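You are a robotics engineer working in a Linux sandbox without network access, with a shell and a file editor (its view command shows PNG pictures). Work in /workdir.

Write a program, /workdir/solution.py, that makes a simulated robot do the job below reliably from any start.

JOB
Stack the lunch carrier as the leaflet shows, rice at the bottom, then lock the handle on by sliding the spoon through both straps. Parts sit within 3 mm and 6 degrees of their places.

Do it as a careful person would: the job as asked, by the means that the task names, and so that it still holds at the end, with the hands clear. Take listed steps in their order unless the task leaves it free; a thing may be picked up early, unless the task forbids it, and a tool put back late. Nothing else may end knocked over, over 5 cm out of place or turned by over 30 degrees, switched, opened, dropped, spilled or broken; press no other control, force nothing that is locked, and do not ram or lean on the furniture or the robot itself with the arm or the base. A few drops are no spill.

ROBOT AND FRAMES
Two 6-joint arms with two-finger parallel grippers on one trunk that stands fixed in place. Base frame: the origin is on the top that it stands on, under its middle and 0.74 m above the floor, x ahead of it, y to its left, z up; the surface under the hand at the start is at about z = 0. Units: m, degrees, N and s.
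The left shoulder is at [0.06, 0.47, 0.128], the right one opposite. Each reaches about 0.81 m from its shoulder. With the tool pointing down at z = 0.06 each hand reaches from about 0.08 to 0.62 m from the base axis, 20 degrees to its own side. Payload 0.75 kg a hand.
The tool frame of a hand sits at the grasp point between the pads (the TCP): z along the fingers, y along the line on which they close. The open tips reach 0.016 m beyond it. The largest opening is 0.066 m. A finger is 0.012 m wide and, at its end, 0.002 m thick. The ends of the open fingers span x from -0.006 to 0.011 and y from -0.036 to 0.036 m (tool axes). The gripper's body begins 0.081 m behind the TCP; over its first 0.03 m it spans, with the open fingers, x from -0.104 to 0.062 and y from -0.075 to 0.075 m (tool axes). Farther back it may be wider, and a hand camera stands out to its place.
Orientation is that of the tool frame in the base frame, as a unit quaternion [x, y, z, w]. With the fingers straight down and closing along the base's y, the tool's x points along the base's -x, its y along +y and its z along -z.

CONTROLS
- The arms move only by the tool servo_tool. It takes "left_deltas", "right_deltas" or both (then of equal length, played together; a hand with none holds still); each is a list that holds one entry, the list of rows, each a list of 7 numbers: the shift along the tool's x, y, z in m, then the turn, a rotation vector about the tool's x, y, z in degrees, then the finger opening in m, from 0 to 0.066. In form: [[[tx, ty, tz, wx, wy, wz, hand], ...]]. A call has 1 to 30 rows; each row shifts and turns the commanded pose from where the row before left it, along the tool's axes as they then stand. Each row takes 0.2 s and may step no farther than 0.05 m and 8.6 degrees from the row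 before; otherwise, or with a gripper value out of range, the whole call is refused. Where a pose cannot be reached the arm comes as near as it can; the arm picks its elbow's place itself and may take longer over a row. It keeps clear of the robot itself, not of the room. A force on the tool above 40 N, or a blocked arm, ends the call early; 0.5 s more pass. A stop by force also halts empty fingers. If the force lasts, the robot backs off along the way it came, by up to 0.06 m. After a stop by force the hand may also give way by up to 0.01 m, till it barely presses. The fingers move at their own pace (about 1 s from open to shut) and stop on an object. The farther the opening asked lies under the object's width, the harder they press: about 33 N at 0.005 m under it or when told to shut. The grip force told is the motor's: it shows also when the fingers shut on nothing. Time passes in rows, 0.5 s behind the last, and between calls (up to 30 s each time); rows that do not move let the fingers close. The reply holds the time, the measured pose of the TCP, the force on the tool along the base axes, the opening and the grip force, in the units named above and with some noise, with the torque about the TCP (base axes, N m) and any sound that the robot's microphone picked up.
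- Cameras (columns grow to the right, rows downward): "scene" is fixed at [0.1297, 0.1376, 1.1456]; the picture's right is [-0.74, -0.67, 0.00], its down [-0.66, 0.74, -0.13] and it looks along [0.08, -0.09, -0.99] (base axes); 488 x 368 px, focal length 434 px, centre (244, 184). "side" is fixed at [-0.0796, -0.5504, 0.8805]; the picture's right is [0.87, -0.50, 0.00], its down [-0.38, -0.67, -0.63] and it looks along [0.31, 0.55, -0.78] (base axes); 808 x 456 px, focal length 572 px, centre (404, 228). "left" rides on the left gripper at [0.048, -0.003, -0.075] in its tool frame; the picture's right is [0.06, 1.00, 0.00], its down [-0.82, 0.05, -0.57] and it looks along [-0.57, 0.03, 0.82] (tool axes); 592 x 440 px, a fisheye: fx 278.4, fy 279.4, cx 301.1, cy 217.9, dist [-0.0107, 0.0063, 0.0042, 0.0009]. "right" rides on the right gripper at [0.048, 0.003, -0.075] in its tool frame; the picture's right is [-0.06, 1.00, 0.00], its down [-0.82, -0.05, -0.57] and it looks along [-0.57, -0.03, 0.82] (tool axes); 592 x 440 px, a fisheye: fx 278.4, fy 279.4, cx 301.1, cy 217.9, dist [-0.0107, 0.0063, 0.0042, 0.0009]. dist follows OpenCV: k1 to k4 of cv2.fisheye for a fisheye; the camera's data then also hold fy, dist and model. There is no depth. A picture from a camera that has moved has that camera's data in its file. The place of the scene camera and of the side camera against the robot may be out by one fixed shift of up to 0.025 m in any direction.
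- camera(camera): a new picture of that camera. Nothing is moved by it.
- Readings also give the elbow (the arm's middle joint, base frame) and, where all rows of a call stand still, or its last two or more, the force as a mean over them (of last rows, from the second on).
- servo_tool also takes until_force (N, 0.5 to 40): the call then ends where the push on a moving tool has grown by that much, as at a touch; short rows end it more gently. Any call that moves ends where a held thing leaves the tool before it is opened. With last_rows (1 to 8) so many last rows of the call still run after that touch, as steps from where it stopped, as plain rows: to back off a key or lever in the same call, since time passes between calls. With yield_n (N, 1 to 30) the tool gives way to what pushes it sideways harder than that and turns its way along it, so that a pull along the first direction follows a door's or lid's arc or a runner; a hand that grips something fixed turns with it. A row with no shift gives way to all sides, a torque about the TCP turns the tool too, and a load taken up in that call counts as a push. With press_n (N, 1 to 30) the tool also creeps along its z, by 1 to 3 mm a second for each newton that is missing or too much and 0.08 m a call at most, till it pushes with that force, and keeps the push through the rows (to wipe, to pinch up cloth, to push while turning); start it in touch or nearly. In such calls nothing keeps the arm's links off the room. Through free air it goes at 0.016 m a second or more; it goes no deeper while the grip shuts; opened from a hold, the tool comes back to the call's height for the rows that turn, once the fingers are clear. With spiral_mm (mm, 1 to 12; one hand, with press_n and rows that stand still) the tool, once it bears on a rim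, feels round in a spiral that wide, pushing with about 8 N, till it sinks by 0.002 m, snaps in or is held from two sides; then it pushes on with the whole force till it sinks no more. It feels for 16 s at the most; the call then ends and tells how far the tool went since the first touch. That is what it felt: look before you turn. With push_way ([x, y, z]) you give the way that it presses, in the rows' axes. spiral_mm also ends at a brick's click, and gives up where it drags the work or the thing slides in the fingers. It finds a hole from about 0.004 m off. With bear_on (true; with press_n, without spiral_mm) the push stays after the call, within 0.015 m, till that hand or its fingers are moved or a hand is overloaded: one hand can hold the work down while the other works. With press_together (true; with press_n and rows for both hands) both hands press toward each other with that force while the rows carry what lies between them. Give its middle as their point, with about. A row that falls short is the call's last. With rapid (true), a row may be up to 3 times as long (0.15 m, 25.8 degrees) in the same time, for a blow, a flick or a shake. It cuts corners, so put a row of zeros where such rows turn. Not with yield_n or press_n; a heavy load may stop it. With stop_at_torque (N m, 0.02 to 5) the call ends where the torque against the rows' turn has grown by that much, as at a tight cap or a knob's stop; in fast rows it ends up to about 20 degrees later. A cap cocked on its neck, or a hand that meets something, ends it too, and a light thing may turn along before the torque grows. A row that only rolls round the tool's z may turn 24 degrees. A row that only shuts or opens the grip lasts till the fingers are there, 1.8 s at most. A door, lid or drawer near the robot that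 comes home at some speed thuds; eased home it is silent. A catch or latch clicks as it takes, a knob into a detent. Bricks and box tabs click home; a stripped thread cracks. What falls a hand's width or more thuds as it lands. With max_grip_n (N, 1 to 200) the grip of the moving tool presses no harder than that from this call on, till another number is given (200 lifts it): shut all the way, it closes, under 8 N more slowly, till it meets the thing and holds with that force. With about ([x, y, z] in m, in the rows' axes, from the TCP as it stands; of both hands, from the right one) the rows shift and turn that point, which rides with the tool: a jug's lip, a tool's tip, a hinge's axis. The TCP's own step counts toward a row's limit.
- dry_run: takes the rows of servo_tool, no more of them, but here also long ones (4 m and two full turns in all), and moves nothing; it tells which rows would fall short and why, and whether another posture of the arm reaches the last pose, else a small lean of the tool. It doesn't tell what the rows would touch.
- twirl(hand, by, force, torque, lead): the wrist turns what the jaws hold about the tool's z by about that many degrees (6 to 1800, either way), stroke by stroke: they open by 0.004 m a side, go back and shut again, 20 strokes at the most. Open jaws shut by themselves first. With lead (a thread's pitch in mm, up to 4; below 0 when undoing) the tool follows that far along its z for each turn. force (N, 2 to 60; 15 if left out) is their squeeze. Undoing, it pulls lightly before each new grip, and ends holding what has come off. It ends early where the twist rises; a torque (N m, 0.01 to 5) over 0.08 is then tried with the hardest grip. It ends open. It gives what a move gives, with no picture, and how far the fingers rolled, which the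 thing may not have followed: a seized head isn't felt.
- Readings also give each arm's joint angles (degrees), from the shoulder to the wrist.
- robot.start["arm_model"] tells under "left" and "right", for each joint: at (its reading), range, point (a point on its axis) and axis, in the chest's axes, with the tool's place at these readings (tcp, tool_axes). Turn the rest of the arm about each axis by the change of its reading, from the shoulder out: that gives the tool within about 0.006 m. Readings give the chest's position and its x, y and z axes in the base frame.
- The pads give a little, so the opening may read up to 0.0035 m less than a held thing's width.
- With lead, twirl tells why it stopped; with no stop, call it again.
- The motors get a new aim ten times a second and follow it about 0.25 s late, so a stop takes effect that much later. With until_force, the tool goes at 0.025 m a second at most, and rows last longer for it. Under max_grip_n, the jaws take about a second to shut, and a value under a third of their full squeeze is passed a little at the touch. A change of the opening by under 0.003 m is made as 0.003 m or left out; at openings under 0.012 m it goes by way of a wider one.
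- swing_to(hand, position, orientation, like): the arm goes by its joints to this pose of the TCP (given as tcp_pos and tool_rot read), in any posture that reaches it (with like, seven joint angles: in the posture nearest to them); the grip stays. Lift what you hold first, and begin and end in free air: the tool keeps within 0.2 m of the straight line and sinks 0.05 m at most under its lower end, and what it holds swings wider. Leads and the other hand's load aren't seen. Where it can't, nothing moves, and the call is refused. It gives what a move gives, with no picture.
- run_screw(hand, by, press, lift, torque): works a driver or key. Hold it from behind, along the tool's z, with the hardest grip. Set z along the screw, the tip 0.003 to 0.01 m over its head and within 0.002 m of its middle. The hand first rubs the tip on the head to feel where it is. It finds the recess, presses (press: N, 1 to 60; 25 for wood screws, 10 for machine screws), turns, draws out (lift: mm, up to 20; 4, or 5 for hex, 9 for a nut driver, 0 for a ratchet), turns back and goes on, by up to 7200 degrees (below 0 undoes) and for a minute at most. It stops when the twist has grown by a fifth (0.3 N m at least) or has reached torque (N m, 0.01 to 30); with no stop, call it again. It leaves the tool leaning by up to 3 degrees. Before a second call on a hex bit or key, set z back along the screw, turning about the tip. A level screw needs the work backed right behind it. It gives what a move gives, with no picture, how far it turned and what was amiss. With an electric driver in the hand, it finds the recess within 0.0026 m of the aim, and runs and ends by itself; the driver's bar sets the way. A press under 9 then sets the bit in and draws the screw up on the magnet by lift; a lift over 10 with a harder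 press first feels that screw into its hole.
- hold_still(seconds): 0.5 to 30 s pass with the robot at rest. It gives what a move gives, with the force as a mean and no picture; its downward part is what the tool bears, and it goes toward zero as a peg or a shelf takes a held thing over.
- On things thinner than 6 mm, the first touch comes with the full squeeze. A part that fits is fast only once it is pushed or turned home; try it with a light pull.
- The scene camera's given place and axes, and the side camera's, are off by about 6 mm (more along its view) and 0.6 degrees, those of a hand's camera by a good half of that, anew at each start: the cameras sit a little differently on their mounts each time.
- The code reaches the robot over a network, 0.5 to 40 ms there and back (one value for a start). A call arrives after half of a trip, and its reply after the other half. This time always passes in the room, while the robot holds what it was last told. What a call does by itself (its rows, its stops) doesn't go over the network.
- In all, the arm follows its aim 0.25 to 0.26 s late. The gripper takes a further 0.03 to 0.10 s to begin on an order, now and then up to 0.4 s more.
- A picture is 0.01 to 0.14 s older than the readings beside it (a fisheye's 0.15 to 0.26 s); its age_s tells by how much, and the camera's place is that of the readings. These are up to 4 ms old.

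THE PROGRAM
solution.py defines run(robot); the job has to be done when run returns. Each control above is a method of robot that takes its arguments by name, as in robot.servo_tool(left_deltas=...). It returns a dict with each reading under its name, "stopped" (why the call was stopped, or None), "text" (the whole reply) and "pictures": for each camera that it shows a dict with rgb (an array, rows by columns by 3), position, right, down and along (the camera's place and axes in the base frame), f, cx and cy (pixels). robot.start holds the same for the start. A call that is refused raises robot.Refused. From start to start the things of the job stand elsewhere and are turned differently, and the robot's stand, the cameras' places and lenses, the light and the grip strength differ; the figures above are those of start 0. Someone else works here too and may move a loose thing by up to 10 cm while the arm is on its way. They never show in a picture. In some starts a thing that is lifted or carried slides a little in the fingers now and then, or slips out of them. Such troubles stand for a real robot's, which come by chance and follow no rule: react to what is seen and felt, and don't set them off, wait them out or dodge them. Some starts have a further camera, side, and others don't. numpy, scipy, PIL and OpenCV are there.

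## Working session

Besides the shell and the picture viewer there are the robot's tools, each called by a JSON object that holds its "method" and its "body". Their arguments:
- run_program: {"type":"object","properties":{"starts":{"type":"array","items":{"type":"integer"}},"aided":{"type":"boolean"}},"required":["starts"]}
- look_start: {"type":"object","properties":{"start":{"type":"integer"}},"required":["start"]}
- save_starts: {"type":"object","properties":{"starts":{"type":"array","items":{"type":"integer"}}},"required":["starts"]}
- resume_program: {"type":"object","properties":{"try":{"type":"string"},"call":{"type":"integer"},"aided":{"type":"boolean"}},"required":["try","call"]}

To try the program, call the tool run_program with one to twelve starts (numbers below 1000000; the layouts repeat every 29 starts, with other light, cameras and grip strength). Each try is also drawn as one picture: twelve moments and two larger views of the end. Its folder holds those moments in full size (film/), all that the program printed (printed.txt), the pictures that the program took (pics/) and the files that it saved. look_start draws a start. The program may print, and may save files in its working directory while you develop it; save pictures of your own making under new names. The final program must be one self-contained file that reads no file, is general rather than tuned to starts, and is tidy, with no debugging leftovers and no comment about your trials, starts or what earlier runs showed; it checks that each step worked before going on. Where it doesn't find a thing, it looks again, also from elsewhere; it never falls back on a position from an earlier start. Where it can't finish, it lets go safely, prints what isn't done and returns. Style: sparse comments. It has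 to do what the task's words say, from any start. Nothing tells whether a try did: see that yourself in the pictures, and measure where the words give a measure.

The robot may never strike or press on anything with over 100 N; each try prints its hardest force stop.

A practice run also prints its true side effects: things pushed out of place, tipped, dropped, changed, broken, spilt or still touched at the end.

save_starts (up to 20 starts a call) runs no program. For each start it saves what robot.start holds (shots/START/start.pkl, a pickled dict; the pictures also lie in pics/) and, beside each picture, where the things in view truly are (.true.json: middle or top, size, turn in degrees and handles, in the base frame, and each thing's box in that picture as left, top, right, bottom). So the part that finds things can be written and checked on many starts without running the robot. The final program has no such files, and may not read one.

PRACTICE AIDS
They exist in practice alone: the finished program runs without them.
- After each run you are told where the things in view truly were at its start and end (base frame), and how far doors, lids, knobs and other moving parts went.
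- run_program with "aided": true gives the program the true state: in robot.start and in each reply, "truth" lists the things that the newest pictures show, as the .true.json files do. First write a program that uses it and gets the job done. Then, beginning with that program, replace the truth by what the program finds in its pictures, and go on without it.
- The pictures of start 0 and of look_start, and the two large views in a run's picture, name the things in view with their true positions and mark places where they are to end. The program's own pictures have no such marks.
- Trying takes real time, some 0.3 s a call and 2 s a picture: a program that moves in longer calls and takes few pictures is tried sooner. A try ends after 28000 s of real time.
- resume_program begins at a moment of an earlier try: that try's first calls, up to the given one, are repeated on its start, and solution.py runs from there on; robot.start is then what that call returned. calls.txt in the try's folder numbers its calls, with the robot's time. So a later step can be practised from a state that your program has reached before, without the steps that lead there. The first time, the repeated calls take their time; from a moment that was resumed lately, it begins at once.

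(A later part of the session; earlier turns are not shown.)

View /workdir/v/side0.png

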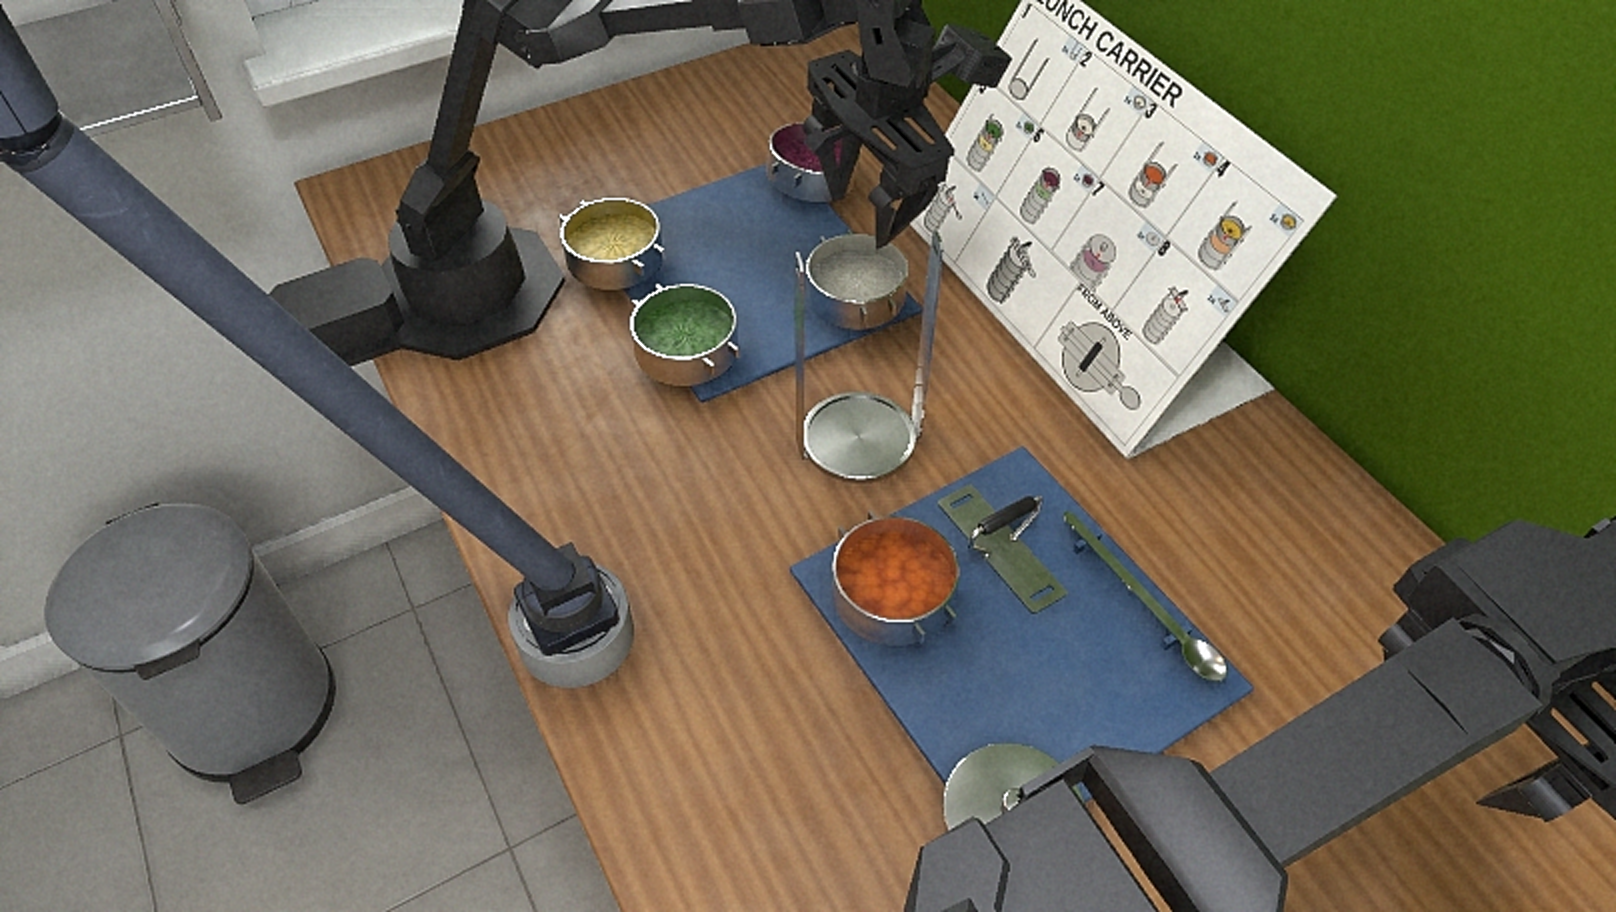

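View /workdir/v/left0.png

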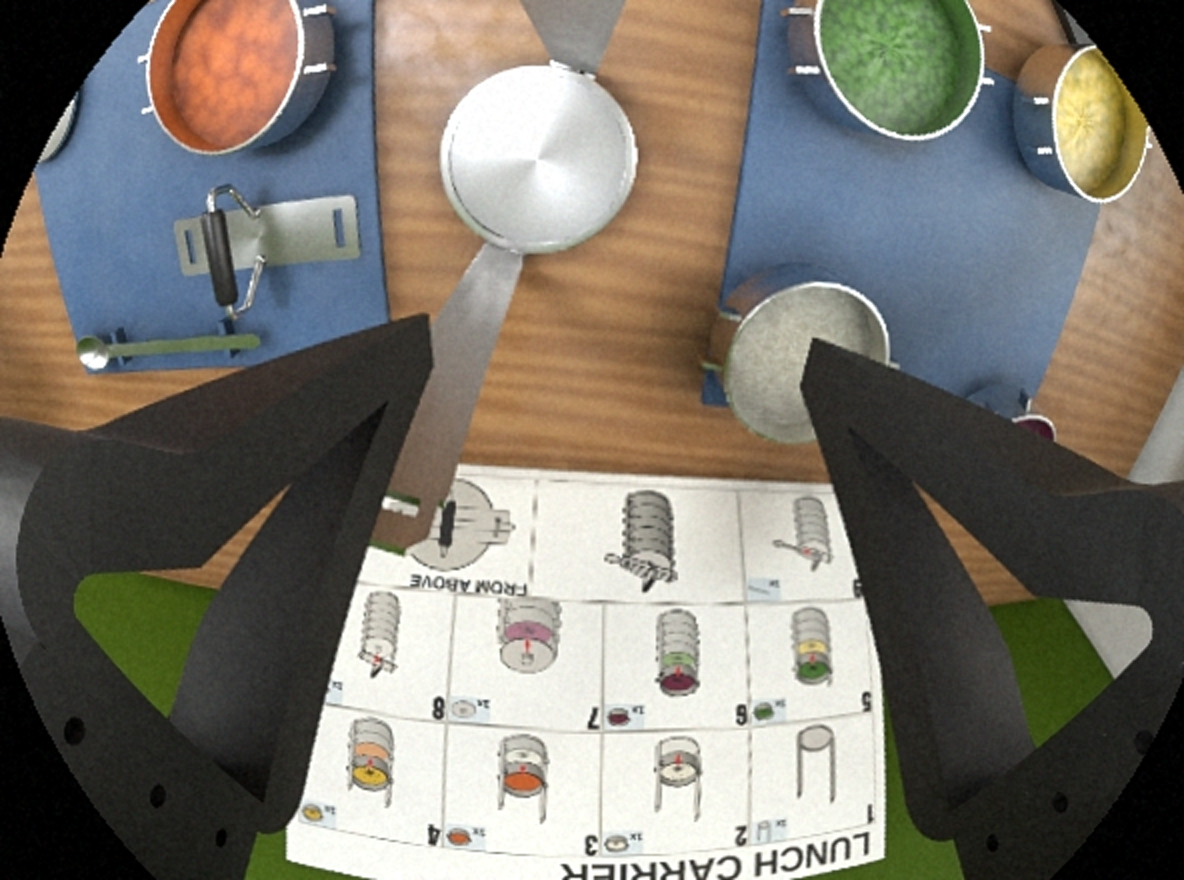

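{"method": "save_starts", "body": {"starts": [15,16,17,18,19,20,21,22,23,24,25,26,27,28]}}

```text
shots/15: start.pkl, pics/000_scene.true.json, pics/000_right.true.json, pics/000_left.true.json, pics/000_side.true.json
shots/16: start.pkl, pics/000_scene.true.json, pics/000_right.true.json, pics/000_left.true.json, pics/000_side.true.json
shots/17: start.pkl, pics/000_scene.true.json, pics/000_right.true.json, pics/000_left.true.json, pics/000_side.true.json
shots/18: start.pkl, pics/000_scene.true.json, pics/000_right.true.json, pics/000_left.true.json, pics/000_side.true.json
shots/19: start.pkl, pics/000_scene.true.json, pics/000_right.true.json, pics/000_left.true.json, pics/000_side.true.json
shots/20: start.pkl, pics/000_scene.true.json, pics/000_right.true.json, pics/000_left.true.json, pics/000_side.true.json
shots/21: start.pkl, pics/000_scene.true.json, pics/000_right.true.json, pics/000_left.true.json, pics/000_side.true.json
shots/22: start.pkl, pics/000_scene.true.json, pics/000_right.true.json, pics/000_left.true.json, pics/000_side.true.json
shots/23: start.pkl, pics/000_scene.true.json, pics/000_right.true.json, pics/000_left.true.json, pics/000_side.true.json
shots/24: start.pkl, pics/000_scene.true.json, pics/000_right.true.json, pics/000_left.true.json, pics/000_side.true.json
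shots/25: start.pkl, pics/000_scene.true.json, pics/000_right.true.json, pics/000_left.true.json, pics/000_side.true.json
shots/26: start.pkl, pics/000_scene.true.json, pics/000_right.true.json, pics/000_left.true.json, pics/000_side.true.json
shots/27: start.pkl, pics/000_scene.true.json, pics/000_right.true.json, pics/000_left.true.json, pics/000_side.true.json
shots/28: start.pkl, pics/000_scene.true.json, pics/000_right.true.json, pics/000_left.true.json, pics/000_side.true.json
```

```bash
cd /workdir; python3 -c "
import cv2, numpy as np
ims=[cv2.imread(f'shots/{s}/pics/000_scene.png') for s in range(1,13)]
print([i.shape for i in ims])
ims=[cv2.resize(i,(488,368)) for i in ims]
cv2.imwrite('v/m.png',np.vstack([np.hstack(ims[i:i+4]) for i in range(0,12,4)]))
ims=[cv2.imread(f'shots/{s}/pics/000_left.png') for s in range(1,10)]
print([i.shape for i in ims])
ims=[cv2.resize(i,(592,440)) for i in ims]
cv2.imwrite('v/m2.png',np.vstack([np.hstack(ims[i:i+3]) for i in range(0,9,3)]))
"
```

```text
[(368, 488, 3), (368, 488, 3), (368, 488, 3), (368, 488, 3), (368, 488, 3), (368, 488, 3), (368, 488, 3), (368, 488, 3), (368, 488, 3), (368, 488, 3), (368, 488, 3), (368, 488, 3)]
[(440, 592, 3), (440, 592, 3), (440, 592, 3), (440, 592, 3), (440, 592, 3), (440, 592, 3), (440, 592, 3), (440, 592, 3), (440, 592, 3)]
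```

View /workdir/v/m.png

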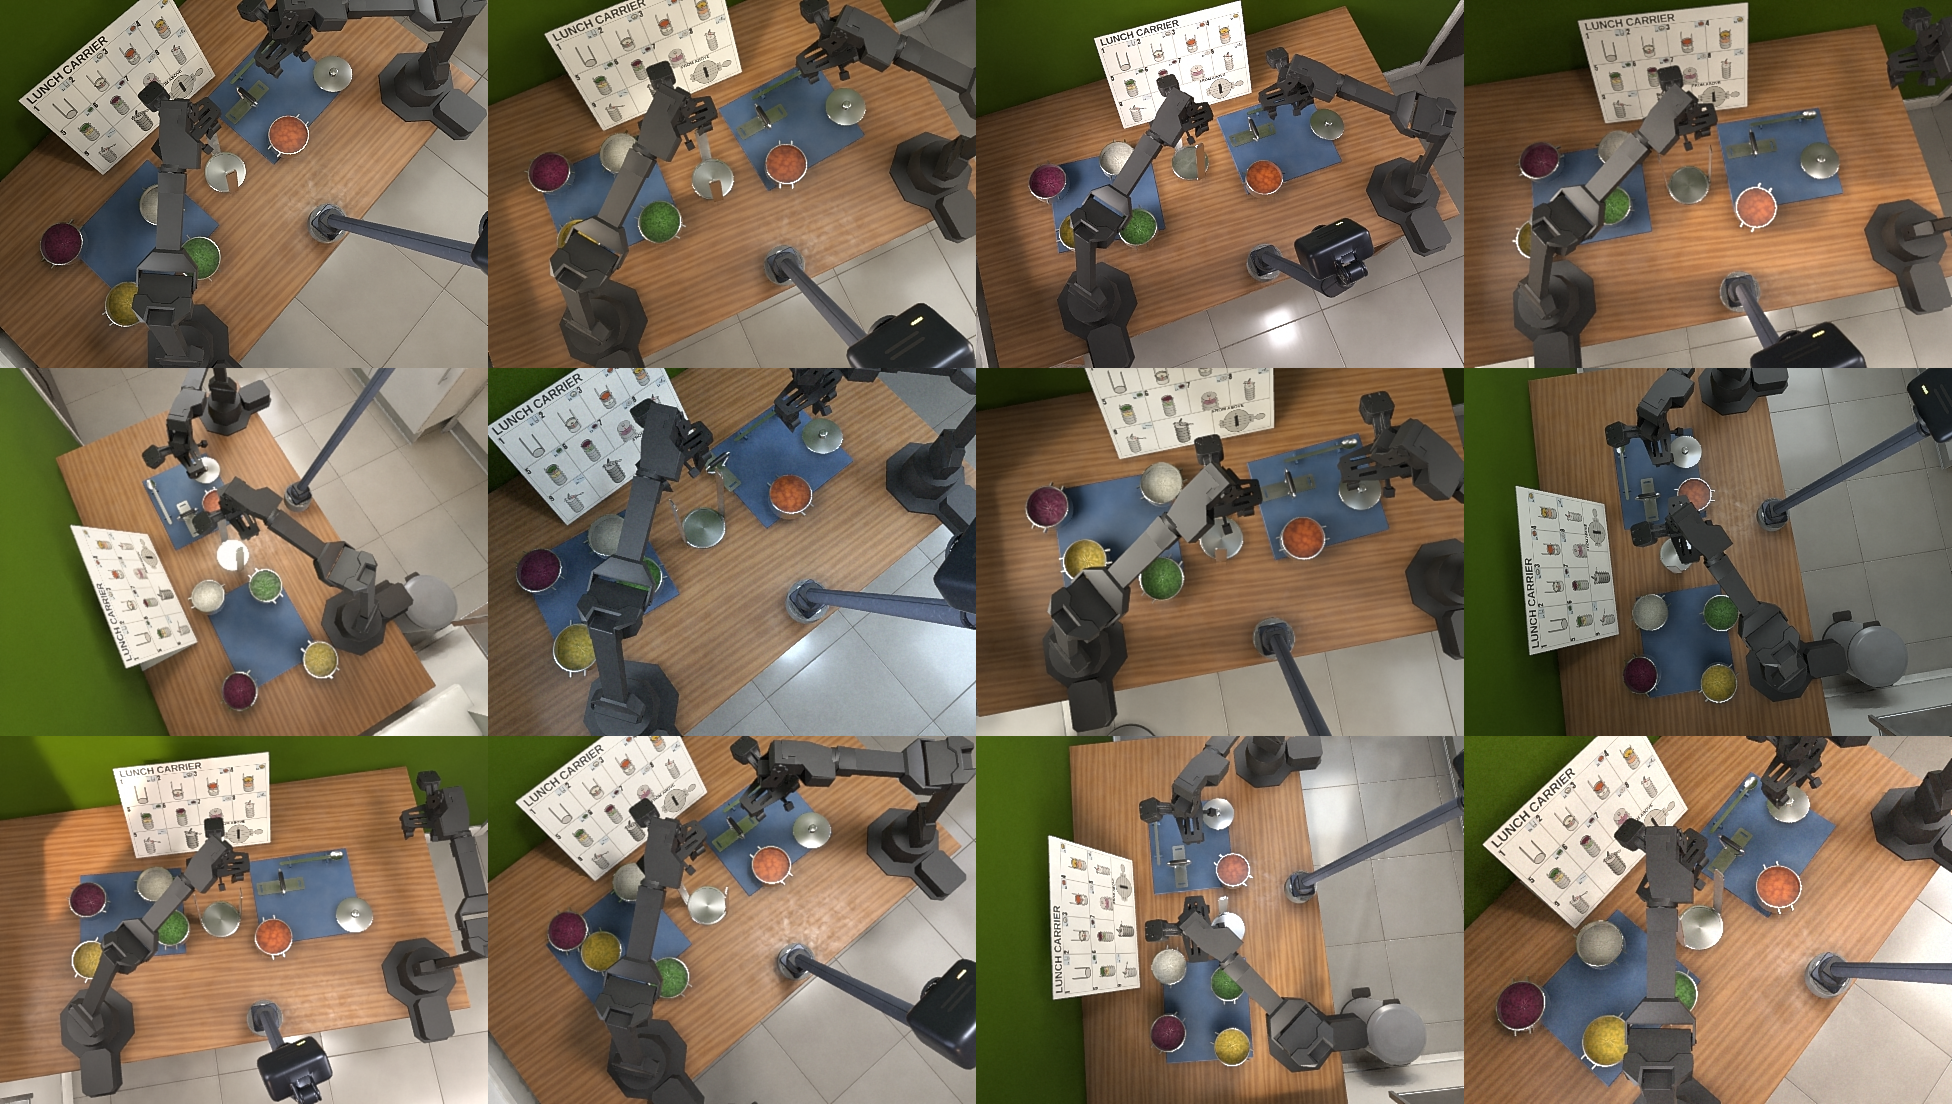

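View /workdir/v/m2.png

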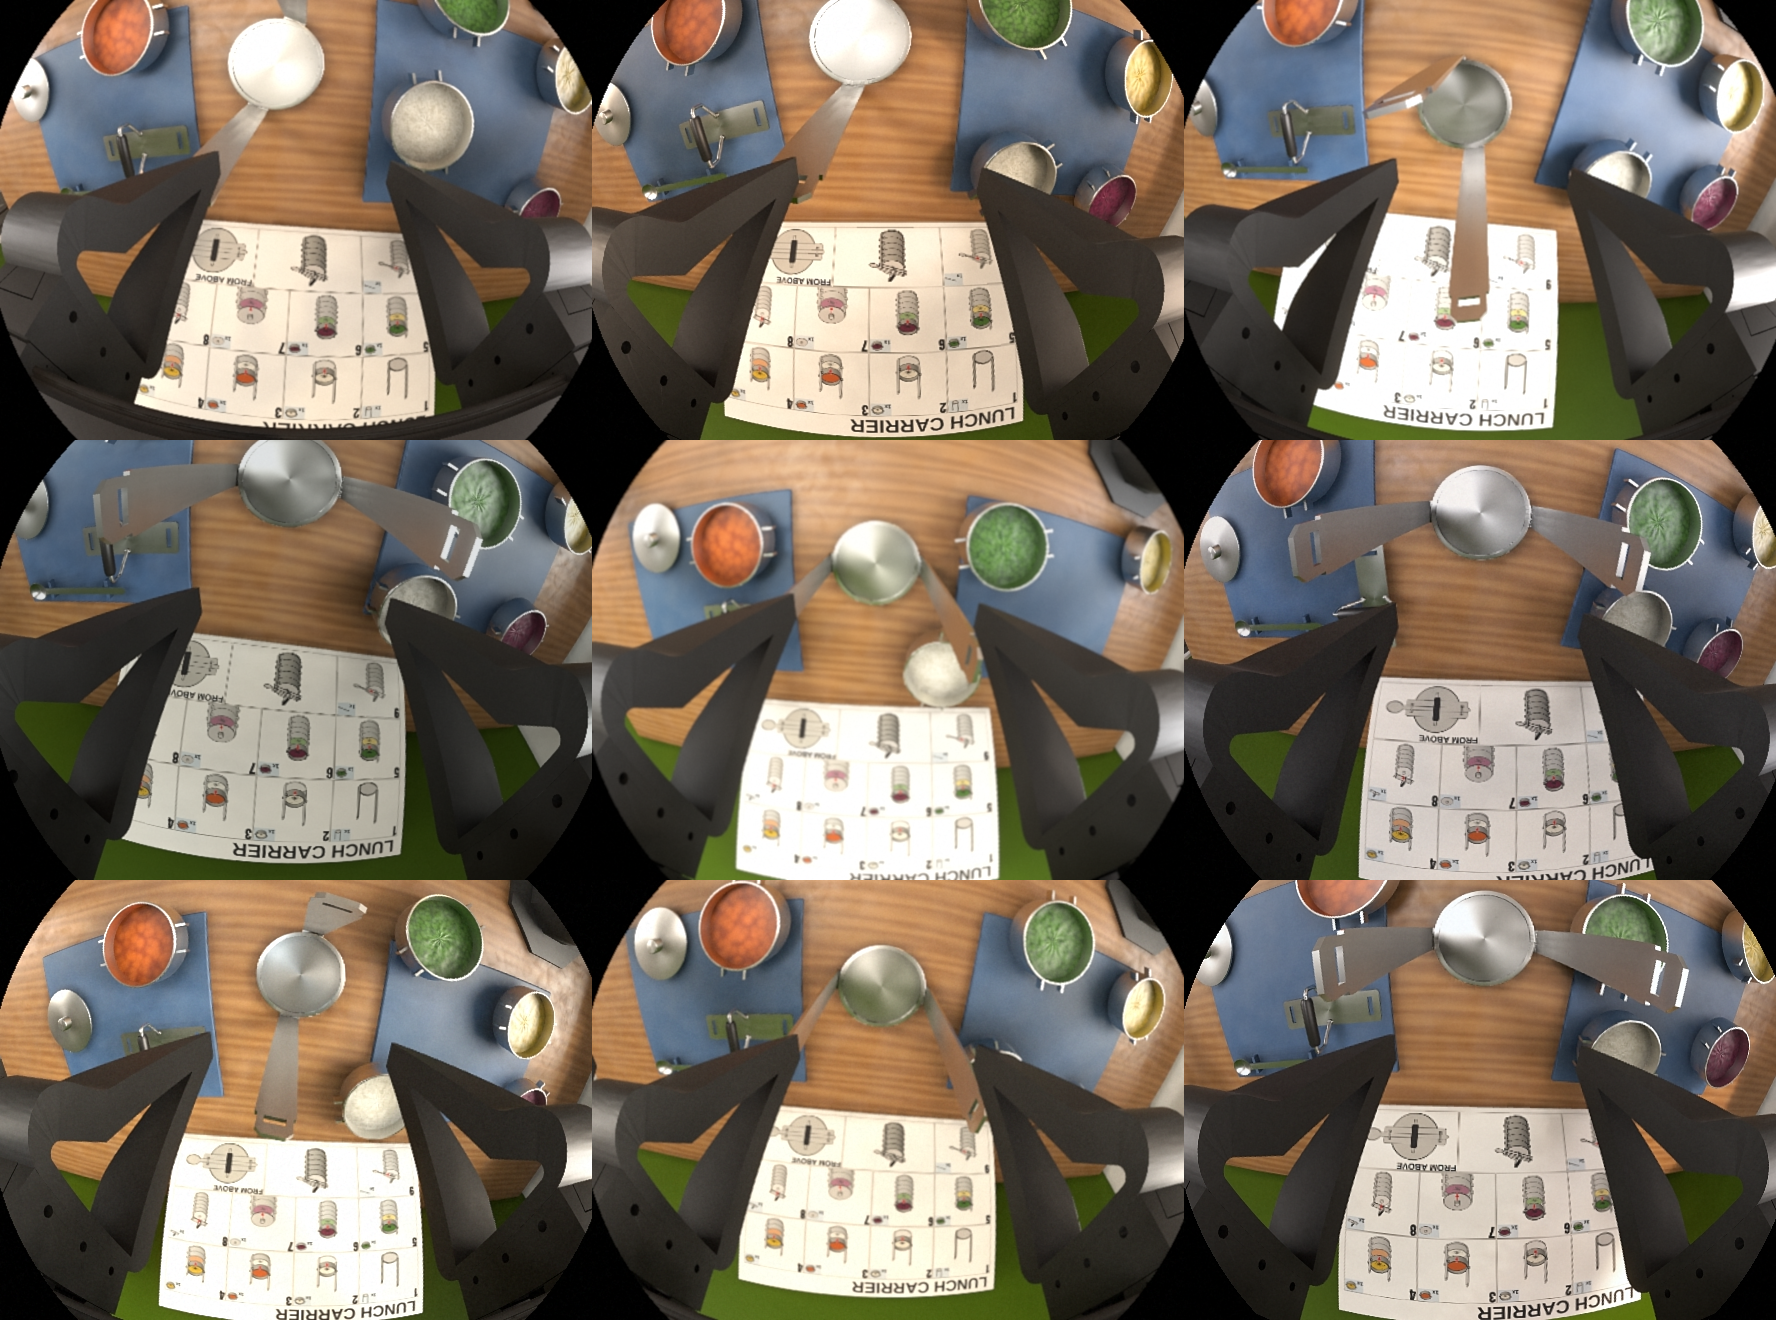

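```bash
cd /workdir; cat > tab.py <<'E'
import json,pickle,numpy as np
from scipy.spatial.transform import Rotation as R
np.set_printoptions(precision=3,suppress=True,linewidth=200)
names=['carrier frame','rice tier','sambar tier','kootu tier','beans tier','beetroot tier','carrier lid','carrier handle','locking spoon']
for s in range(29):
    d=json.load(open(f'shots/{s}/pics/000_scene.true.json'))
    T={t['name']:t for t in d['things']}
    print(s,' | '.join('%d,%d %d%s'%(T[n]['centre'][0]*1000,T[n]['centre'][1]*1000,T[n]['yaw'],' t%d'%T[n]['tilt'] if T[n]['tilt'] else '') if n in T else '-' for n in names))
for s in range(0,29,2):
    d=pickle.load(open(f'shots/{s}/start.pkl','rb'))
    p=d['pictures']['left'];Rt=R.from_quat(d['left_tool_rot']).as_matrix()
    sc=d['pictures']['scene']
    print(s,np.array(d['left_tcp_pos']),np.array(d['right_tcp_pos']),Rt.T@(p['position']-d['left_tcp_pos']),Rt.T@p['along'],p['f'],p['cx'],p['cy'],sc['position'],sc['f'],'side' in d['pictures'], d['arm_model']['left']['point'][0])
E
python3 tab.py
```

```text
0 329,71 164 | 426,239 81 | 259,-103 -88 | 222,424 -69 | 230,256 -76 | 488,444 -153 t10 | 235,-318 113 | 372,-109 -88 | 444,-214 -88
1 296,74 157 | 355,255 -165 | 230,-107 -89 | 243,488 79 | 189,288 175 t7 | 472,495 99 | 260,-338 -12 | 385,-115 -90 | 453,-223 -90
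2 283,72 172 | 438,265 130 | 231,-116 155 | 269,443 14 | 228,240 41 | 467,451 49 | 316,-344 -31 | 374,-117 -84 | 452,-218 -84
3 363,96 17 | 431,297 -21 | 229,-87 71 | 258,460 83 | 212,302 -6 | 431,506 -179 | 338,-346 -74 t9 | 385,-115 -90 | 453,-223 -90
4 310,80 -90 | 434,255 81 | 207,-84 -35 t10 | 223,485 -108 | 278,294 -99 | 438,469 107 | 314,-297 35 | 385,-115 -90 | 453,-223 -90
5 310,80 -90 | 449,181 174 t9 | 273,-105 -90 | 230,513 109 t8 | 267,235 -75 | 489,478 -161 t9 | 248,-265 -152 | 385,-115 -90 | 453,-222 -90
6 310,80 -90 | 421,280 -97 | 232,-139 -172 | 239,486 148 | 287,284 70 | 450,462 19 | 322,-334 78 | 417,-51 -177 | 456,-234 -89
7 273,81 169 | 433,205 -77 | 229,-119 93 | 273,425 -90 | 196,245 -46 t8 | 426,499 150 | 332,-298 145 | 372,-115 -85 | 449,-217 -85
8 323,75 84 | 427,243 27 | 239,-97 -11 | 256,480 -150 | 216,279 -173 | 480,420 117 t9 | 246,-256 126 | 385,-115 -90 | 453,-223 -90
9 310,80 -90 | 435,257 -94 | 223,-63 -176 | 239,461 -38 t10 | 295,228 -5 | 416,457 61 | 262,-318 -87 | 385,-115 -90 | 453,-223 -90
10 279,84 -145 | 454,205 -86 | 246,-120 -172 | 355,385 -18 | 188,290 -165 t6 | 458,422 157 | 257,-289 14 | 394,-115 -92 | 458,-225 -92
11 250,112 99 | 444,212 75 | 214,-73 -42 | 276,468 149 | 268,280 -92 | 464,409 48 | 241,-283 -155 | 385,-115 -90 | 453,-223 -90
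12 304,96 85 | 448,280 7 | 216,-90 -35 | 286,426 -91 | 241,262 -68 | 485,493 139 | 340,-304 6 | 371,-104 -87 | 444,-208 -87
13 311,80 -91 | 430,263 -36 | 204,-75 36 t9 | 292,469 171 | 260,228 -87 | 489,433 79 t9 | 261,-296 123 | 385,-115 -90 | 453,-222 -90
14 272,84 111 | 417,265 -90 | 283,-88 -94 | 239,505 24 t10 | 196,263 89 t8 | 463,434 65 | 240,-251 56 | 394,-106 -94 | 455,-218 -94
15 251,74 24 | 412,242 -105 | 225,-142 -178 | 309,511 -6 t10 | 260,272 -92 | 480,469 -87 t9 | 358,-344 8 | 369,-119 -82 | 452,-216 -82
16 210,133 9 | 367,101 91 | 149,-55 -176 t9 | 248,538 -146 | 247,315 49 | 440,546 -40 t10 | 241,-284 -164 | 335,-65 -90 | 403,-172 -90
17 352,80 -11 | 417,265 -90 | 254,-85 -107 | 253,402 1 | 201,218 -83 t9 | 450,510 107 t9 | 347,-273 115 | 385,-115 -90 | 453,-222 -90
18 333,97 -72 | 412,276 -87 | 222,-100 -6 | 285,452 -125 | 230,269 120 | 476,499 154 t8 | 265,-338 -16 | 361,-72 98 | 449,-228 -88
19 247,76 98 | 407,255 -90 | 206,-79 179 t10 | 260,444 -44 | 236,246 58 | 476,482 37 t9 | 260,-314 93 | 385,-115 -90 | 453,-223 -90
20 310,80 -90 | 417,265 -90 | 207,-93 4 | 236,465 -108 | 179,229 -100 t6 | 423,498 -103 | 251,-284 9 | 376,-93 -91 | 443,-201 -91
21 377,71 -6 | 426,285 179 | 202,-68 -30 t9 | 225,423 -67 | 198,202 -153 t8 | 407,504 56 t9 | 332,-351 -23 t8 | 385,-115 -90 | 453,-223 -90
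22 247,84 133 | 416,274 -93 | 231,-101 -101 | 254,465 87 | 285,292 96 | 361,455 54 | 334,-312 174 | 385,-111 -89 | 454,-218 -89
23 310,80 -90 | 373,245 90 | 247,-82 148 | 222,446 82 | 202,244 69 t9 | 444,497 139 | 320,-269 -8 | 393,-120 -91 | 459,-229 -91
24 308,84 45 | 403,264 -92 | 263,-104 -89 | 237,516 -58 t8 | 173,266 -31 t7 | 422,505 43 t9 | 308,-302 100 | 376,-112 -89 | 446,-218 -89
25 326,87 176 | 426,254 -31 | 270,-108 -88 | 225,453 110 | 230,274 -1 | 474,509 -60 t9 | 289,-331 -82 | 383,-113 -88 | 455,-218 -88
26 299,91 128 | 398,295 -102 | 235,-93 -38 | 261,478 -3 | 257,325 -102 | 480,423 169 | 235,-289 -75 | 394,-109 -94 | 455,-221 -94
27 336,68 81 | 427,270 97 | 238,-117 -167 | 244,467 96 | 250,296 -97 | 464,485 -154 | 346,-269 80 | 385,-115 -90 | 453,-223 -90
28 334,98 -174 | 421,271 93 | 254,-106 163 | 259,492 -84 | 212,276 4 t8 | 438,484 40 | 264,-315 -146 | 385,-115 -90 | 453,-223 -90
0 [0.34  0.095 0.26 ] [ 0.396 -0.471  0.256] [ 0.047 -0.003 -0.073] [-0.573  0.035  0.819] 278.4 301.1 217.9 [0.13  0.138 1.146] 433.5 True [0.06, 0.47, -0.048]
2 [0.338 0.104 0.26 ] [ 0.341 -0.24   0.261] [ 0.047 -0.003 -0.073] [-0.572  0.035  0.819] 278.4 301.1 217.9 [0.039 0.139 1.127] 429.5 True [0.06, 0.47, -0.048]
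4 [0.341 0.09  0.258] [ 0.396 -0.47   0.252] [ 0.047 -0.003 -0.074] [-0.572  0.033  0.82 ] 278.4 301.1 217.9 [-0.046  0.089  1.134] 426.2 True [0.06, 0.47, -0.048]
6 [0.341 0.09  0.259] [ 0.295 -0.195  0.26 ] [ 0.047 -0.003 -0.073] [-0.574  0.035  0.818] 278.4 301.1 217.9 [-0.046  0.276  1.089] 445.5 True [0.06, 0.47, -0.048]
8 [0.278 0.078 0.288] [ 0.305 -0.175  0.261] [ 0.047 -0.003 -0.074] [-0.573  0.035  0.819] 278.4 301.1 217.9 [0.259 0.238 1.142] 355.8 True [0.06, 0.47, -0.048]
10 [0.339 0.097 0.26 ] [ 0.317 -0.154  0.26 ] [ 0.047 -0.004 -0.073] [-0.574  0.036  0.818] 278.4 301.1 217.9 [0.066 0.162 1.109] 396.8 True [0.06, 0.47, -0.048]
12 [0.334 0.11  0.26 ] [ 0.302 -0.182  0.26 ] [ 0.047 -0.003 -0.074] [-0.574  0.037  0.818] 278.4 301.1 217.9 [0.071 0.329 1.104] 470.7 True [0.06, 0.47, -0.048]
14 [0.333 0.116 0.26 ] [ 0.396 -0.469  0.253] [ 0.047 -0.003 -0.074] [-0.574  0.034  0.818] 278.4 301.1 217.9 [-0.18   0.256  1.449] 505.5 True [0.06, 0.47, -0.048]
16 [0.32  0.149 0.26 ] [ 0.327 -0.134  0.259] [ 0.047 -0.004 -0.074] [-0.574  0.033  0.818] 278.4 301.1 217.9 [-0.216  0.341  1.423] 505.5 True [0.06, 0.47, -0.048]
18 [0.284 0.052 0.288] [ 0.31  -0.168  0.29 ] [ 0.046 -0.003 -0.074] [-0.572  0.036  0.82 ] 278.4 301.1 217.9 [-0.105  0.14   1.082] 388.9 True [0.06, 0.47, -0.048]
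20 [0.346 0.069 0.258] [ 0.313 -0.163  0.26 ] [ 0.047 -0.003 -0.074] [-0.573  0.033  0.819] 278.4 301.1 217.9 [0.044 0.299 1.102] 386.2 True [0.06, 0.47, -0.048]
22 [0.345 0.073 0.26 ] [ 0.262 -0.121  0.29 ] [ 0.047 -0.003 -0.074] [-0.574  0.034  0.818] 278.4 301.1 217.9 [0.248 0.202 1.134] 335.3 True [0.06, 0.47, -0.048]
24 [0.328 0.127 0.26 ] [ 0.341 -0.241  0.26 ] [ 0.047 -0.003 -0.074] [-0.574  0.033  0.819] 278.4 301.1 217.9 [-0.003  0.095  1.139] 427.5 True [0.06, 0.47, -0.048]
26 [0.339 0.095 0.26 ] [ 0.303 -0.182  0.29 ] [ 0.047 -0.003 -0.074] [-0.573  0.036  0.819] 278.4 301.1 217.9 [0.067 0.258 1.092] 376.5 True [0.06, 0.47, -0.048]
28 [0.344 0.076 0.259] [ 0.297 -0.19   0.261] [ 0.047 -0.003 -0.074] [-0.573  0.034  0.819] 278.4 301.1 217.9 [0.016 0.129 1.119] 421.4 True [0.06, 0.47, -0.048]
```

```bash
mkdir -p /workdir/src /workdir/exp; cd /workdir; cat > exp/base.py <<'E'
import pickle
import numpy as np
from scipy.spatial.transform import Rotation as Rot
np.set_printoptions(precision=4, suppress=True, linewidth=200)
def rot(axis, deg): return Rot.from_euler(axis, deg, degrees=True).as_matrix()
DOWN = np.diag([-1.0, 1.0, -1.0])
def tool(yaw, lean=0.0, roll=0.0):
    return rot('z', yaw) @ rot('y', -lean) @ DOWN @ rot('z', roll)
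SH = {'left': np.array([0.06, 0.47, 0.128]), 'right': np.array([0.06, -0.47, 0.128])}
def ik(side, p, R):
    w = p - 0.1997 * R[:, 2] - SH[side]
    psi = np.degrees(np.arctan2(w[1], w[0])); r = np.hypot(w[0], w[1]); d = np.hypot(r, w[2])
    a, b = 0.3059, 0.3
    if d > a + b: return None
    al = np.degrees(np.arccos((a*a + d*d - b*b) / (2*a*d))); be = np.degrees(np.arccos((a*a + b*b - d*d) / (2*a*b)))
    up = np.degrees(np.arctan2(r, w[2])) - al
    q1 = up - 11.31; q3 = 180 - be + 11.31
    F = rot('z', psi) @ rot('y', q1 + q3 - 90)
    M = F.T @ R @ (rot('y', 90).T @ DOWN).T
    e = Rot.from_matrix(M).as_euler('XYX', degrees=True)
    s = -1 if side == 'left' else 1
    return np.array([s*psi, q1, 0, q3, s*e[0], e[1], s*e[2]])
class Rig:
    def __init__(s, robot):
        s.robot = robot; s.last = robot.start; s.log = []
        s.cmd = {h: s.pose(h) for h in SH}; s.open = {h: 0.066 for h in SH}
    def pose(s, h):
        return np.array(s.last[h + '_tcp_pos']), Rot.from_quat(s.last[h + '_tool_rot']).as_matrix()
    def rows(s, h, p, R, opening=None, step=0.03, turn=7.0, n=None):
        p0, R0 = s.cmd[h]; p = np.array(p, float)
        rv = Rot.from_matrix(R0.T @ R).as_rotvec()
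        n = n or max(1, int(np.ceil(max(np.linalg.norm(p - p0) / step, np.degrees(np.linalg.norm(rv)) / turn))))
        if opening is not None: s.open[h] = opening
        out = []
        for i in range(n):
            Ri = R0 @ Rot.from_rotvec(rv * i / n).as_matrix()
            out.append([*map(float, Ri.T @ (p - p0) / n), *map(float, np.degrees(rv / n)), s.open[h]])
        s.cmd[h] = (p, R)
        return out
    def go(s, h, p, R=None, opening=None, step=0.03, turn=7.0, still=0, n=None, **kw):
        R = s.cmd[h][1] if R is None else R
        rows = s.rows(h, p, R, opening, step, turn, n) + [[0]*6 + [s.open[h]]] * still
        for i in range(0, len(rows), 30):
            s.last = s.robot.servo_tool(**{h + '_deltas': [rows[i:i+30]]}, **kw)
            if s.last['stopped']: print('STOPPED', s.last['stopped']); break
        s.tell(h)
        return s.last
    def tell(s, h):
        pm, Rm = s.pose(h); p, R = s.cmd[h]
        print(h[0], 't=%.1f' % s.last['time_s'], 'cmd', p, 'err', (1000*(pm - p)).round(1), Rot.from_matrix(Rm @ R.T).as_rotvec(degrees=True).round(1), 'F', s.last[h + '_wrist_force'], 'op', s.last[h + '_opening'], s.last[h + '_finger_force'], 'q', s.last[h + '_joint angles'])
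    def snap(s, cam, tag=''):
        r = s.robot.camera(camera=cam)
        s.log.append({'tag': tag, 'cam': cam, 'reply': {k: v for k, v in r.items() if k != 'pictures'}, 'last': {k: v for k, v in s.last.items() if k != 'pictures'}, 'pic': r['pictures'][cam]})
        return r
    def save(s): pickle.dump(s.log, open('log.pkl', 'wb'))
E
cat > exp/e1.py <<'E'
def run(robot):
    g = Rig(robot)
    for h in SH: print(ik(h, *g.pose(h)), g.last[h+'_joint angles'])
    r = g.go('left', g.cmd['left'][0], n=1); print(r['text']); print(r.keys())
    g.go('left', g.cmd['left'][0], n=1); g.go('left', g.cmd['left'][0], n=1)
    g.go('left', [0.341, 0.12, 0.30], tool(0, 10))
    r = g.snap('left', 'top'); print(r['text']); print(r.keys())
    g.go('left', [0.40, 0.20, 0.30], tool(0, 15))
    g.go('left', [0.50, 0.10, 0.22], tool(0, 15)); g.snap('left', 'leaf')
    g.go('left', [0.52, 0.03, 0.15], tool(0, 15)); g.snap('left', 'leaf2')
    g.go('left', [0.50, 0.16, 0.15], tool(0, 15)); g.snap('left', 'leaf3')
    g.go('left', [0.44, 0.26, 0.20], tool(0, 0))
    g.go('left', [0.46, 0.255, 0.11], tool(0, 0)); g.snap('left', 'rice')
    g.go('left', [0.32, 0.29, 0.11], tool(0, 0)); g.snap('left', 'beans')
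    g.go('left', [0.33, 0.30, 0.20], tool(-45, 0))
    g.go('right', [0.44, -0.115, 0.13], tool(0, 0)); g.snap('right', 'handle')
    g.go('right', [0.49, -0.22, 0.10], tool(0, 0)); g.snap('right', 'spoon')
    g.go('right', [0.33, -0.29, 0.09], tool(0, 0)); g.snap('right', 'lid')
    g.go('right', [0.33, -0.24, 0.12], tool(90, 0))
    g.go('right', [0.385, -0.20, 0.06], tool(90, 25)); g.snap('right', 'handle2')
    g.go('right', [0.33, -0.15, 0.2], tool(90, 25))
    g.go('right', [0.31, -0.02, 0.25], tool(90, 55), still=2); g.snap('right', 'strap')
    g.go('right', [0.31, -0.04, 0.10], tool(90, 45), still=2); g.snap('right', 'base')
    g.go('right', [0.40, 0.0, 0.2], tool(90, 55), still=2)
    g.go('right', [0.42, 0.14, 0.28], tool(100, 60), still=2); g.snap('right', 'hand'); g.snap('side'); g.snap('scene')
    g.save()
E
cat exp/base.py exp/e1.py > solution.py
python3 - <<'E'
exec(open('/workdir/exp/base.py').read())
for h,p,R in [('left',[0.3399, 0.0949, 0.2601],tool(0)),('right',[0.3958, -0.4707, 0.2558],tool(0)),('left',[0.341, 0.12, 0.30], tool(0, 10)),('left',[0.50, 0.10, 0.22], tool(0, 15)),('left',[0.52, 0.03, 0.15], tool(0, 15)),('right',[0.44, -0.115, 0.13], tool(0, 0)),('right',[0.31, -0.02, 0.25], tool(90, 55)),('right',[0.42, 0.14, 0.28], tool(100, 60))]:
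    print(ik(h,np.array(p),R))
E
```

```text
[ 53.2697  24.7819   0.      48.8365  -0.     106.3817  53.2697]
[-0.1194 -4.4104  0.     89.8573  0.     94.5532 -0.1194]
[ 54.8629  16.9602   0.      53.7199  -8.3935 103.3856  52.4927]
None
None
[43.0519 34.7348  0.     57.2946 -0.     87.9706 43.0519]
[ 48.8836   4.9524   0.      96.0232  50.4022  44.3531 -67.4353]
None
```

```bash
cd /workdir; python3 - <<'E'
s=open('exp/e1.py').read()
s=s.replace("[0.50, 0.10, 0.22], tool(0, 15)","[0.47, 0.15, 0.21], tool(-10, 15)").replace("[0.52, 0.03, 0.15], tool(0, 15)","[0.50, 0.06, 0.12], tool(-20, 15)").replace("[0.50, 0.16, 0.15], tool(0, 15)","[0.50, 0.19, 0.13], tool(0, 15)").replace("[0.42, 0.14, 0.28], tool(100, 60)","[0.43, 0.10, 0.27], tool(90, 65)")
open('exp/e1.py','w').write(s)
exec(open('/workdir/exp/base.py').read())
import re
for m in re.finditer(r"g.go\('(\w+)', (\[.*?\]), (tool\(.*?\))",s):
    print(m.group(0), ik(m.group(1),np.array(eval(m.group(2))),eval(m.group(3))))
E
cat exp/base.py exp/e1.py > solution.py
```

```text
g.go('left', [0.341, 0.12, 0.30], tool(0, 10) [ 54.8629  16.9602   0.      53.7199  -8.3935 103.3856  52.4927]
g.go('left', [0.40, 0.20, 0.30], tool(0, 15) [ 43.1213   8.8102   0.      66.1862 -10.2137  93.8752  41.4339]
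g.go('left', [0.47, 0.15, 0.21], tool(-10, 15) [40.8967 23.835   0.     61.4305 -7.7155 81.8591 31.1278]
g.go('left', [0.50, 0.06, 0.12], tool(-20, 15) [45.0652 45.0216  0.     42.0533 -6.4059 79.3477 25.5003]
g.go('left', [0.50, 0.19, 0.13], tool(0, 15) [35.7941 25.4274  0.     74.2148 -9.3726 68.3611 38.3401]
g.go('left', [0.44, 0.26, 0.20], tool(0, 0) [28.9264 14.7078  0.     75.9033 -0.     89.3889 28.9264]
g.go('left', [0.46, 0.255, 0.11], tool(0, 0) [28.258  21.1184  0.     83.6549 -0.     75.2267 28.258 ]
g.go('left', [0.32, 0.29, 0.11], tool(0, 0) [ 34.6952  -3.4459   0.     117.3001  -0.      66.1458  34.6952]
g.go('left', [0.33, 0.30, 0.20], tool(-45, 0) [ 32.1957  -7.3857   0.     103.7938   0.      83.5919 -12.8043]
g.go('right', [0.44, -0.115, 0.13], tool(0, 0) [43.0519 34.7348  0.     57.2946 -0.     87.9706 43.0519]
g.go('right', [0.49, -0.22, 0.10], tool(0, 0) [30.1735 30.2415  0.     70.7547 -0.     79.0038 30.1735]
g.go('right', [0.33, -0.29, 0.09], tool(0, 0) [ 33.6901  -0.3002   0.     117.8099  -0.      62.4903  33.6901]
g.go('right', [0.33, -0.24, 0.12], tool(90, 0) [ 40.4261   2.6364   0.     107.8881   0.      69.4755 -49.5739]
g.go('right', [0.385, -0.20, 0.06], tool(90, 25) [ 29.7301  12.7317   0.     110.9499  29.9107  47.3889 -79.0635]
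g.go('right', [0.33, -0.15, 0.2], tool(90, 25) [ 41.1081   0.3795   0.      98.55    20.4887  65.4698 -54.9036]
g.go('right', [0.31, -0.02, 0.25], tool(90, 55) [ 48.8836   4.9524   0.      96.0232  50.4022  44.3531 -67.4353]
g.go('right', [0.31, -0.04, 0.10], tool(90, 45) [ 49.118   13.9284   0.     109.094   56.9144  33.5296 -83.4612]
g.go('right', [0.40, 0.0, 0.2], tool(90, 55) [ 42.0259  21.57     0.      81.993   54.8174  48.1169 -75.9155]
g.go('right', [0.43, 0.10, 0.27], tool(90, 65) [ 46.4347  40.0606   0.      43.1571  51.4787  52.9727 -59.0054]
```

{"method": "run_program", "body": {"starts": [4], "aided": true}}

```text
start 4: the program ran to its end; ended at 36 s after 37 calls; force stops 0; side effects: none; picture: runs/003_start4/film.png
truly, at the start (base frame, m): carrier frame middle [0.31, 0.08, 0.124], turned -90.0 degrees; rice tier middle [0.434, 0.255, 0.031], turned 81.0 degrees; sambar tier middle [0.207, -0.084, 0.03], turned -35.0 degrees; kootu tier middle [0.223, 0.485, 0.031], turned -108.0 degrees; beans tier middle [0.278, 0.294, 0.031], turned -99.0 degrees; beetroot tier middle [0.438, 0.469, 0.031], turned 107.0 degrees; carrier lid middle [0.314, -0.297, 0.02], turned 35.0 degrees; carrier handle middle [0.385, -0.115, 0.037], turned -90.0 degrees; locking spoon middle [0.453, -0.223, 0.019], turned -90.0 degrees; lunch carrier leaflet middle [0.627, 0.074, 0.133], turned -93.0 degrees; draining board middle [0.345, -0.185, 0.01], turned -90.0 degrees; draining board middle [0.332, 0.354, 0.004], turned -90.0 degrees
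truly, at the end (base frame, m): carrier frame middle [0.31, 0.08, 0.124], turned -90.0 degrees; rice tier middle [0.434, 0.255, 0.031], turned 81.0 degrees; sambar tier middle [0.207, -0.084, 0.03], turned -35.0 degrees; kootu tier middle [0.223, 0.485, 0.031], turned -108.0 degrees; beans tier middle [0.278, 0.294, 0.031], turned -99.0 degrees; beetroot tier middle [0.438, 0.469, 0.031], turned 107.0 degrees; carrier lid middle [0.314, -0.297, 0.02], turned 35.0 degrees; carrier handle middle [0.385, -0.115, 0.037], turned -90.0 degrees; locking spoon middle [0.453, -0.223, 0.019], turned -90.0 degrees; draining board middle [0.332, 0.354, 0.004], turned -90.0 degrees; lunch carrier leaflet middle [0.627, 0.074, 0.133], turned -93.0 degrees; draining board middle [0.345, -0.185, 0.01], turned -90.0 degrees
5]
l t=6.2 cmd [0.47 0.15 0.21] err [-3.1  1.5 -0.2] [-0.2  0.3  0.2] F [-5.0, 4.1, -2.1] op 0.066 0.0 q [40.9, 23.1, 0.0, 62.5, -7.4, 81.5, 31.3]
l t=7.7 cmd [0.5  0.06 0.12] err [-1.7  2.3  2.1] [-0.   0.3  0.4] F [-6.5, 6.4, -1.7] op 0.066 0.1 q [44.9, 44.5, 0.0, 42.7, -6.2, 79.5, 25.6]
l t=9.2 cmd [0.5  0.19 0.13] err [ 1.2 -1.2 -9. ] [0.1 1.2 0.2] F [5.0, -3.2, 0.0] op 0.066 0.0 q [35.6, 26.9, 0.0, 73.4, -8.7, 68.8, 38.1]
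l t=10.5 cmd [0.44 0.26 0.2 ] err [ 2.7 -2.7 -7.9] [-0.1  0.6  0.2] F [4.4, -2.6, 1.6] op 0.066 0.0 q [28.9, 15.9, 0.0, 75.7, 0.4, 88.9, 29.0]
l t=11.8 cmd [0.46  0.255 0.11 ] err [-1.1 -2.3  6.1] [-0.7 -0.2  0. ] F [1.3, 0.4, 1.5] op 0.066 0.0 q [28.4, 20.6, 0.0, 83.3, 0.5, 75.6, 28.2]
l t=13.3 cmd [0.32 0.29 0.11] err [ 1.2 -0.6 -0.7] [-0.3  0.3  0. ] F [3.5, -2.1, -0.2] op 0.066 0.0 q [34.4, -3.0, 0.0, 116.9, 0.5, 66.3, 34.1]
l t=15.2 cmd [0.33 0.3  0.2 ] err [-1.7  0.6 -6.3] [-0.2  0.8  0.4] F [0.6, -0.2, -2.8] op 0.066 0.0 q [31.9, -7.0, 0.0, 104.6, 0.6, 83.1, -12.8]
r t=18.3 cmd [ 0.44  -0.115  0.13 ] err [-0.7 -3.9 -2.1] [-0.6  0.   0.2] F [-4.6, -3.3, -1.5] op 0.066 0.0 q [43.0, 34.4, 0.0, 58.4, -0.5, 87.7, 42.8]
r t=19.9 cmd [ 0.49 -0.22  0.1 ] err [  0.4  -1.5 -10.4] [-1.1  1.  -0.3] F [5.8, 3.2, 0.5] op 0.066 0.2 q [30.2, 31.8, 0.0, 70.2, -0.5, 79.5, 30.6]
r t=21.6 cmd [ 0.33 -0.29  0.09] err [ 2.5 -2.8 -2.1] [-0.7  0.3  0. ] F [3.5, 2.6, 0.0] op 0.066 0.1 q [33.3, 0.5, 0.0, 117.3, -0.5, 62.9, 33.5]
r t=24.7 cmd [ 0.33 -0.24  0.12] err [-0.9 -2.5 -1.5] [-0.5 -0.2 -0.5] F [-2.8, -1.8, -0.4] op 0.066 0.0 q [40.5, 2.5, 0.0, 108.4, -0.6, 69.3, -48.8]
r t=26.1 cmd [ 0.385 -0.2    0.06 ] err [ 0.3 -0.7 -0.3] [-0.7 -0.1  0.3] F [-0.4, -0.9, 1.6] op 0.066 0.0 q [29.9, 12.9, 0.0, 110.6, 28.9, 47.8, -78.7]
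r t=27.8 cmd [ 0.33 -0.15  0.2 ] err [ -0.1  -2.5 -13.1] [-1.3  0.6  0. ] F [-0.2, 0.6, -2.0] op 0.066 0.1 q [41.2, 1.3, 0.0, 99.6, 19.9, 64.8, -55.1]
r t=29.7 cmd [ 0.31 -0.02  0.25] err [-0.1 -2.9 -6.2] [-1.3 -0.1  0. ] F [-2.0, -3.3, -0.3] op 0.066 0.0 q [48.9, 5.1, 0.0, 96.3, 48.9, 44.6, -66.8]
r t=31.8 cmd [ 0.31 -0.04  0.1 ] err [ 0.4 -2.7  1.1] [-0.2 -0.8 -0.1] F [1.7, -0.1, 2.1] op 0.066 0.0 q [49.1, 13.4, 0.0, 109.5, 56.1, 33.1, -83.4]
r t=33.7 cmd [0.4 0.  0.2] err [-2.2 -2.3 -3.8] [-1.  -0.3  0.2] F [-4.3, -2.8, -0.8] op 0.066 0.2 q [42.2, 21.4, 0.0, 82.5, 53.7, 48.1, -75.8]
r t=35.6 cmd [0.43 0.1  0.27] err [-0.4 -2.6 -5.8] [-1.2 -0.3 -0.2] F [-5.8, -4.9, -2.4] op 0.066 0.0 q [46.5, 39.5, 0.0, 44.7, 50.5, 52.6, -59.2]
```

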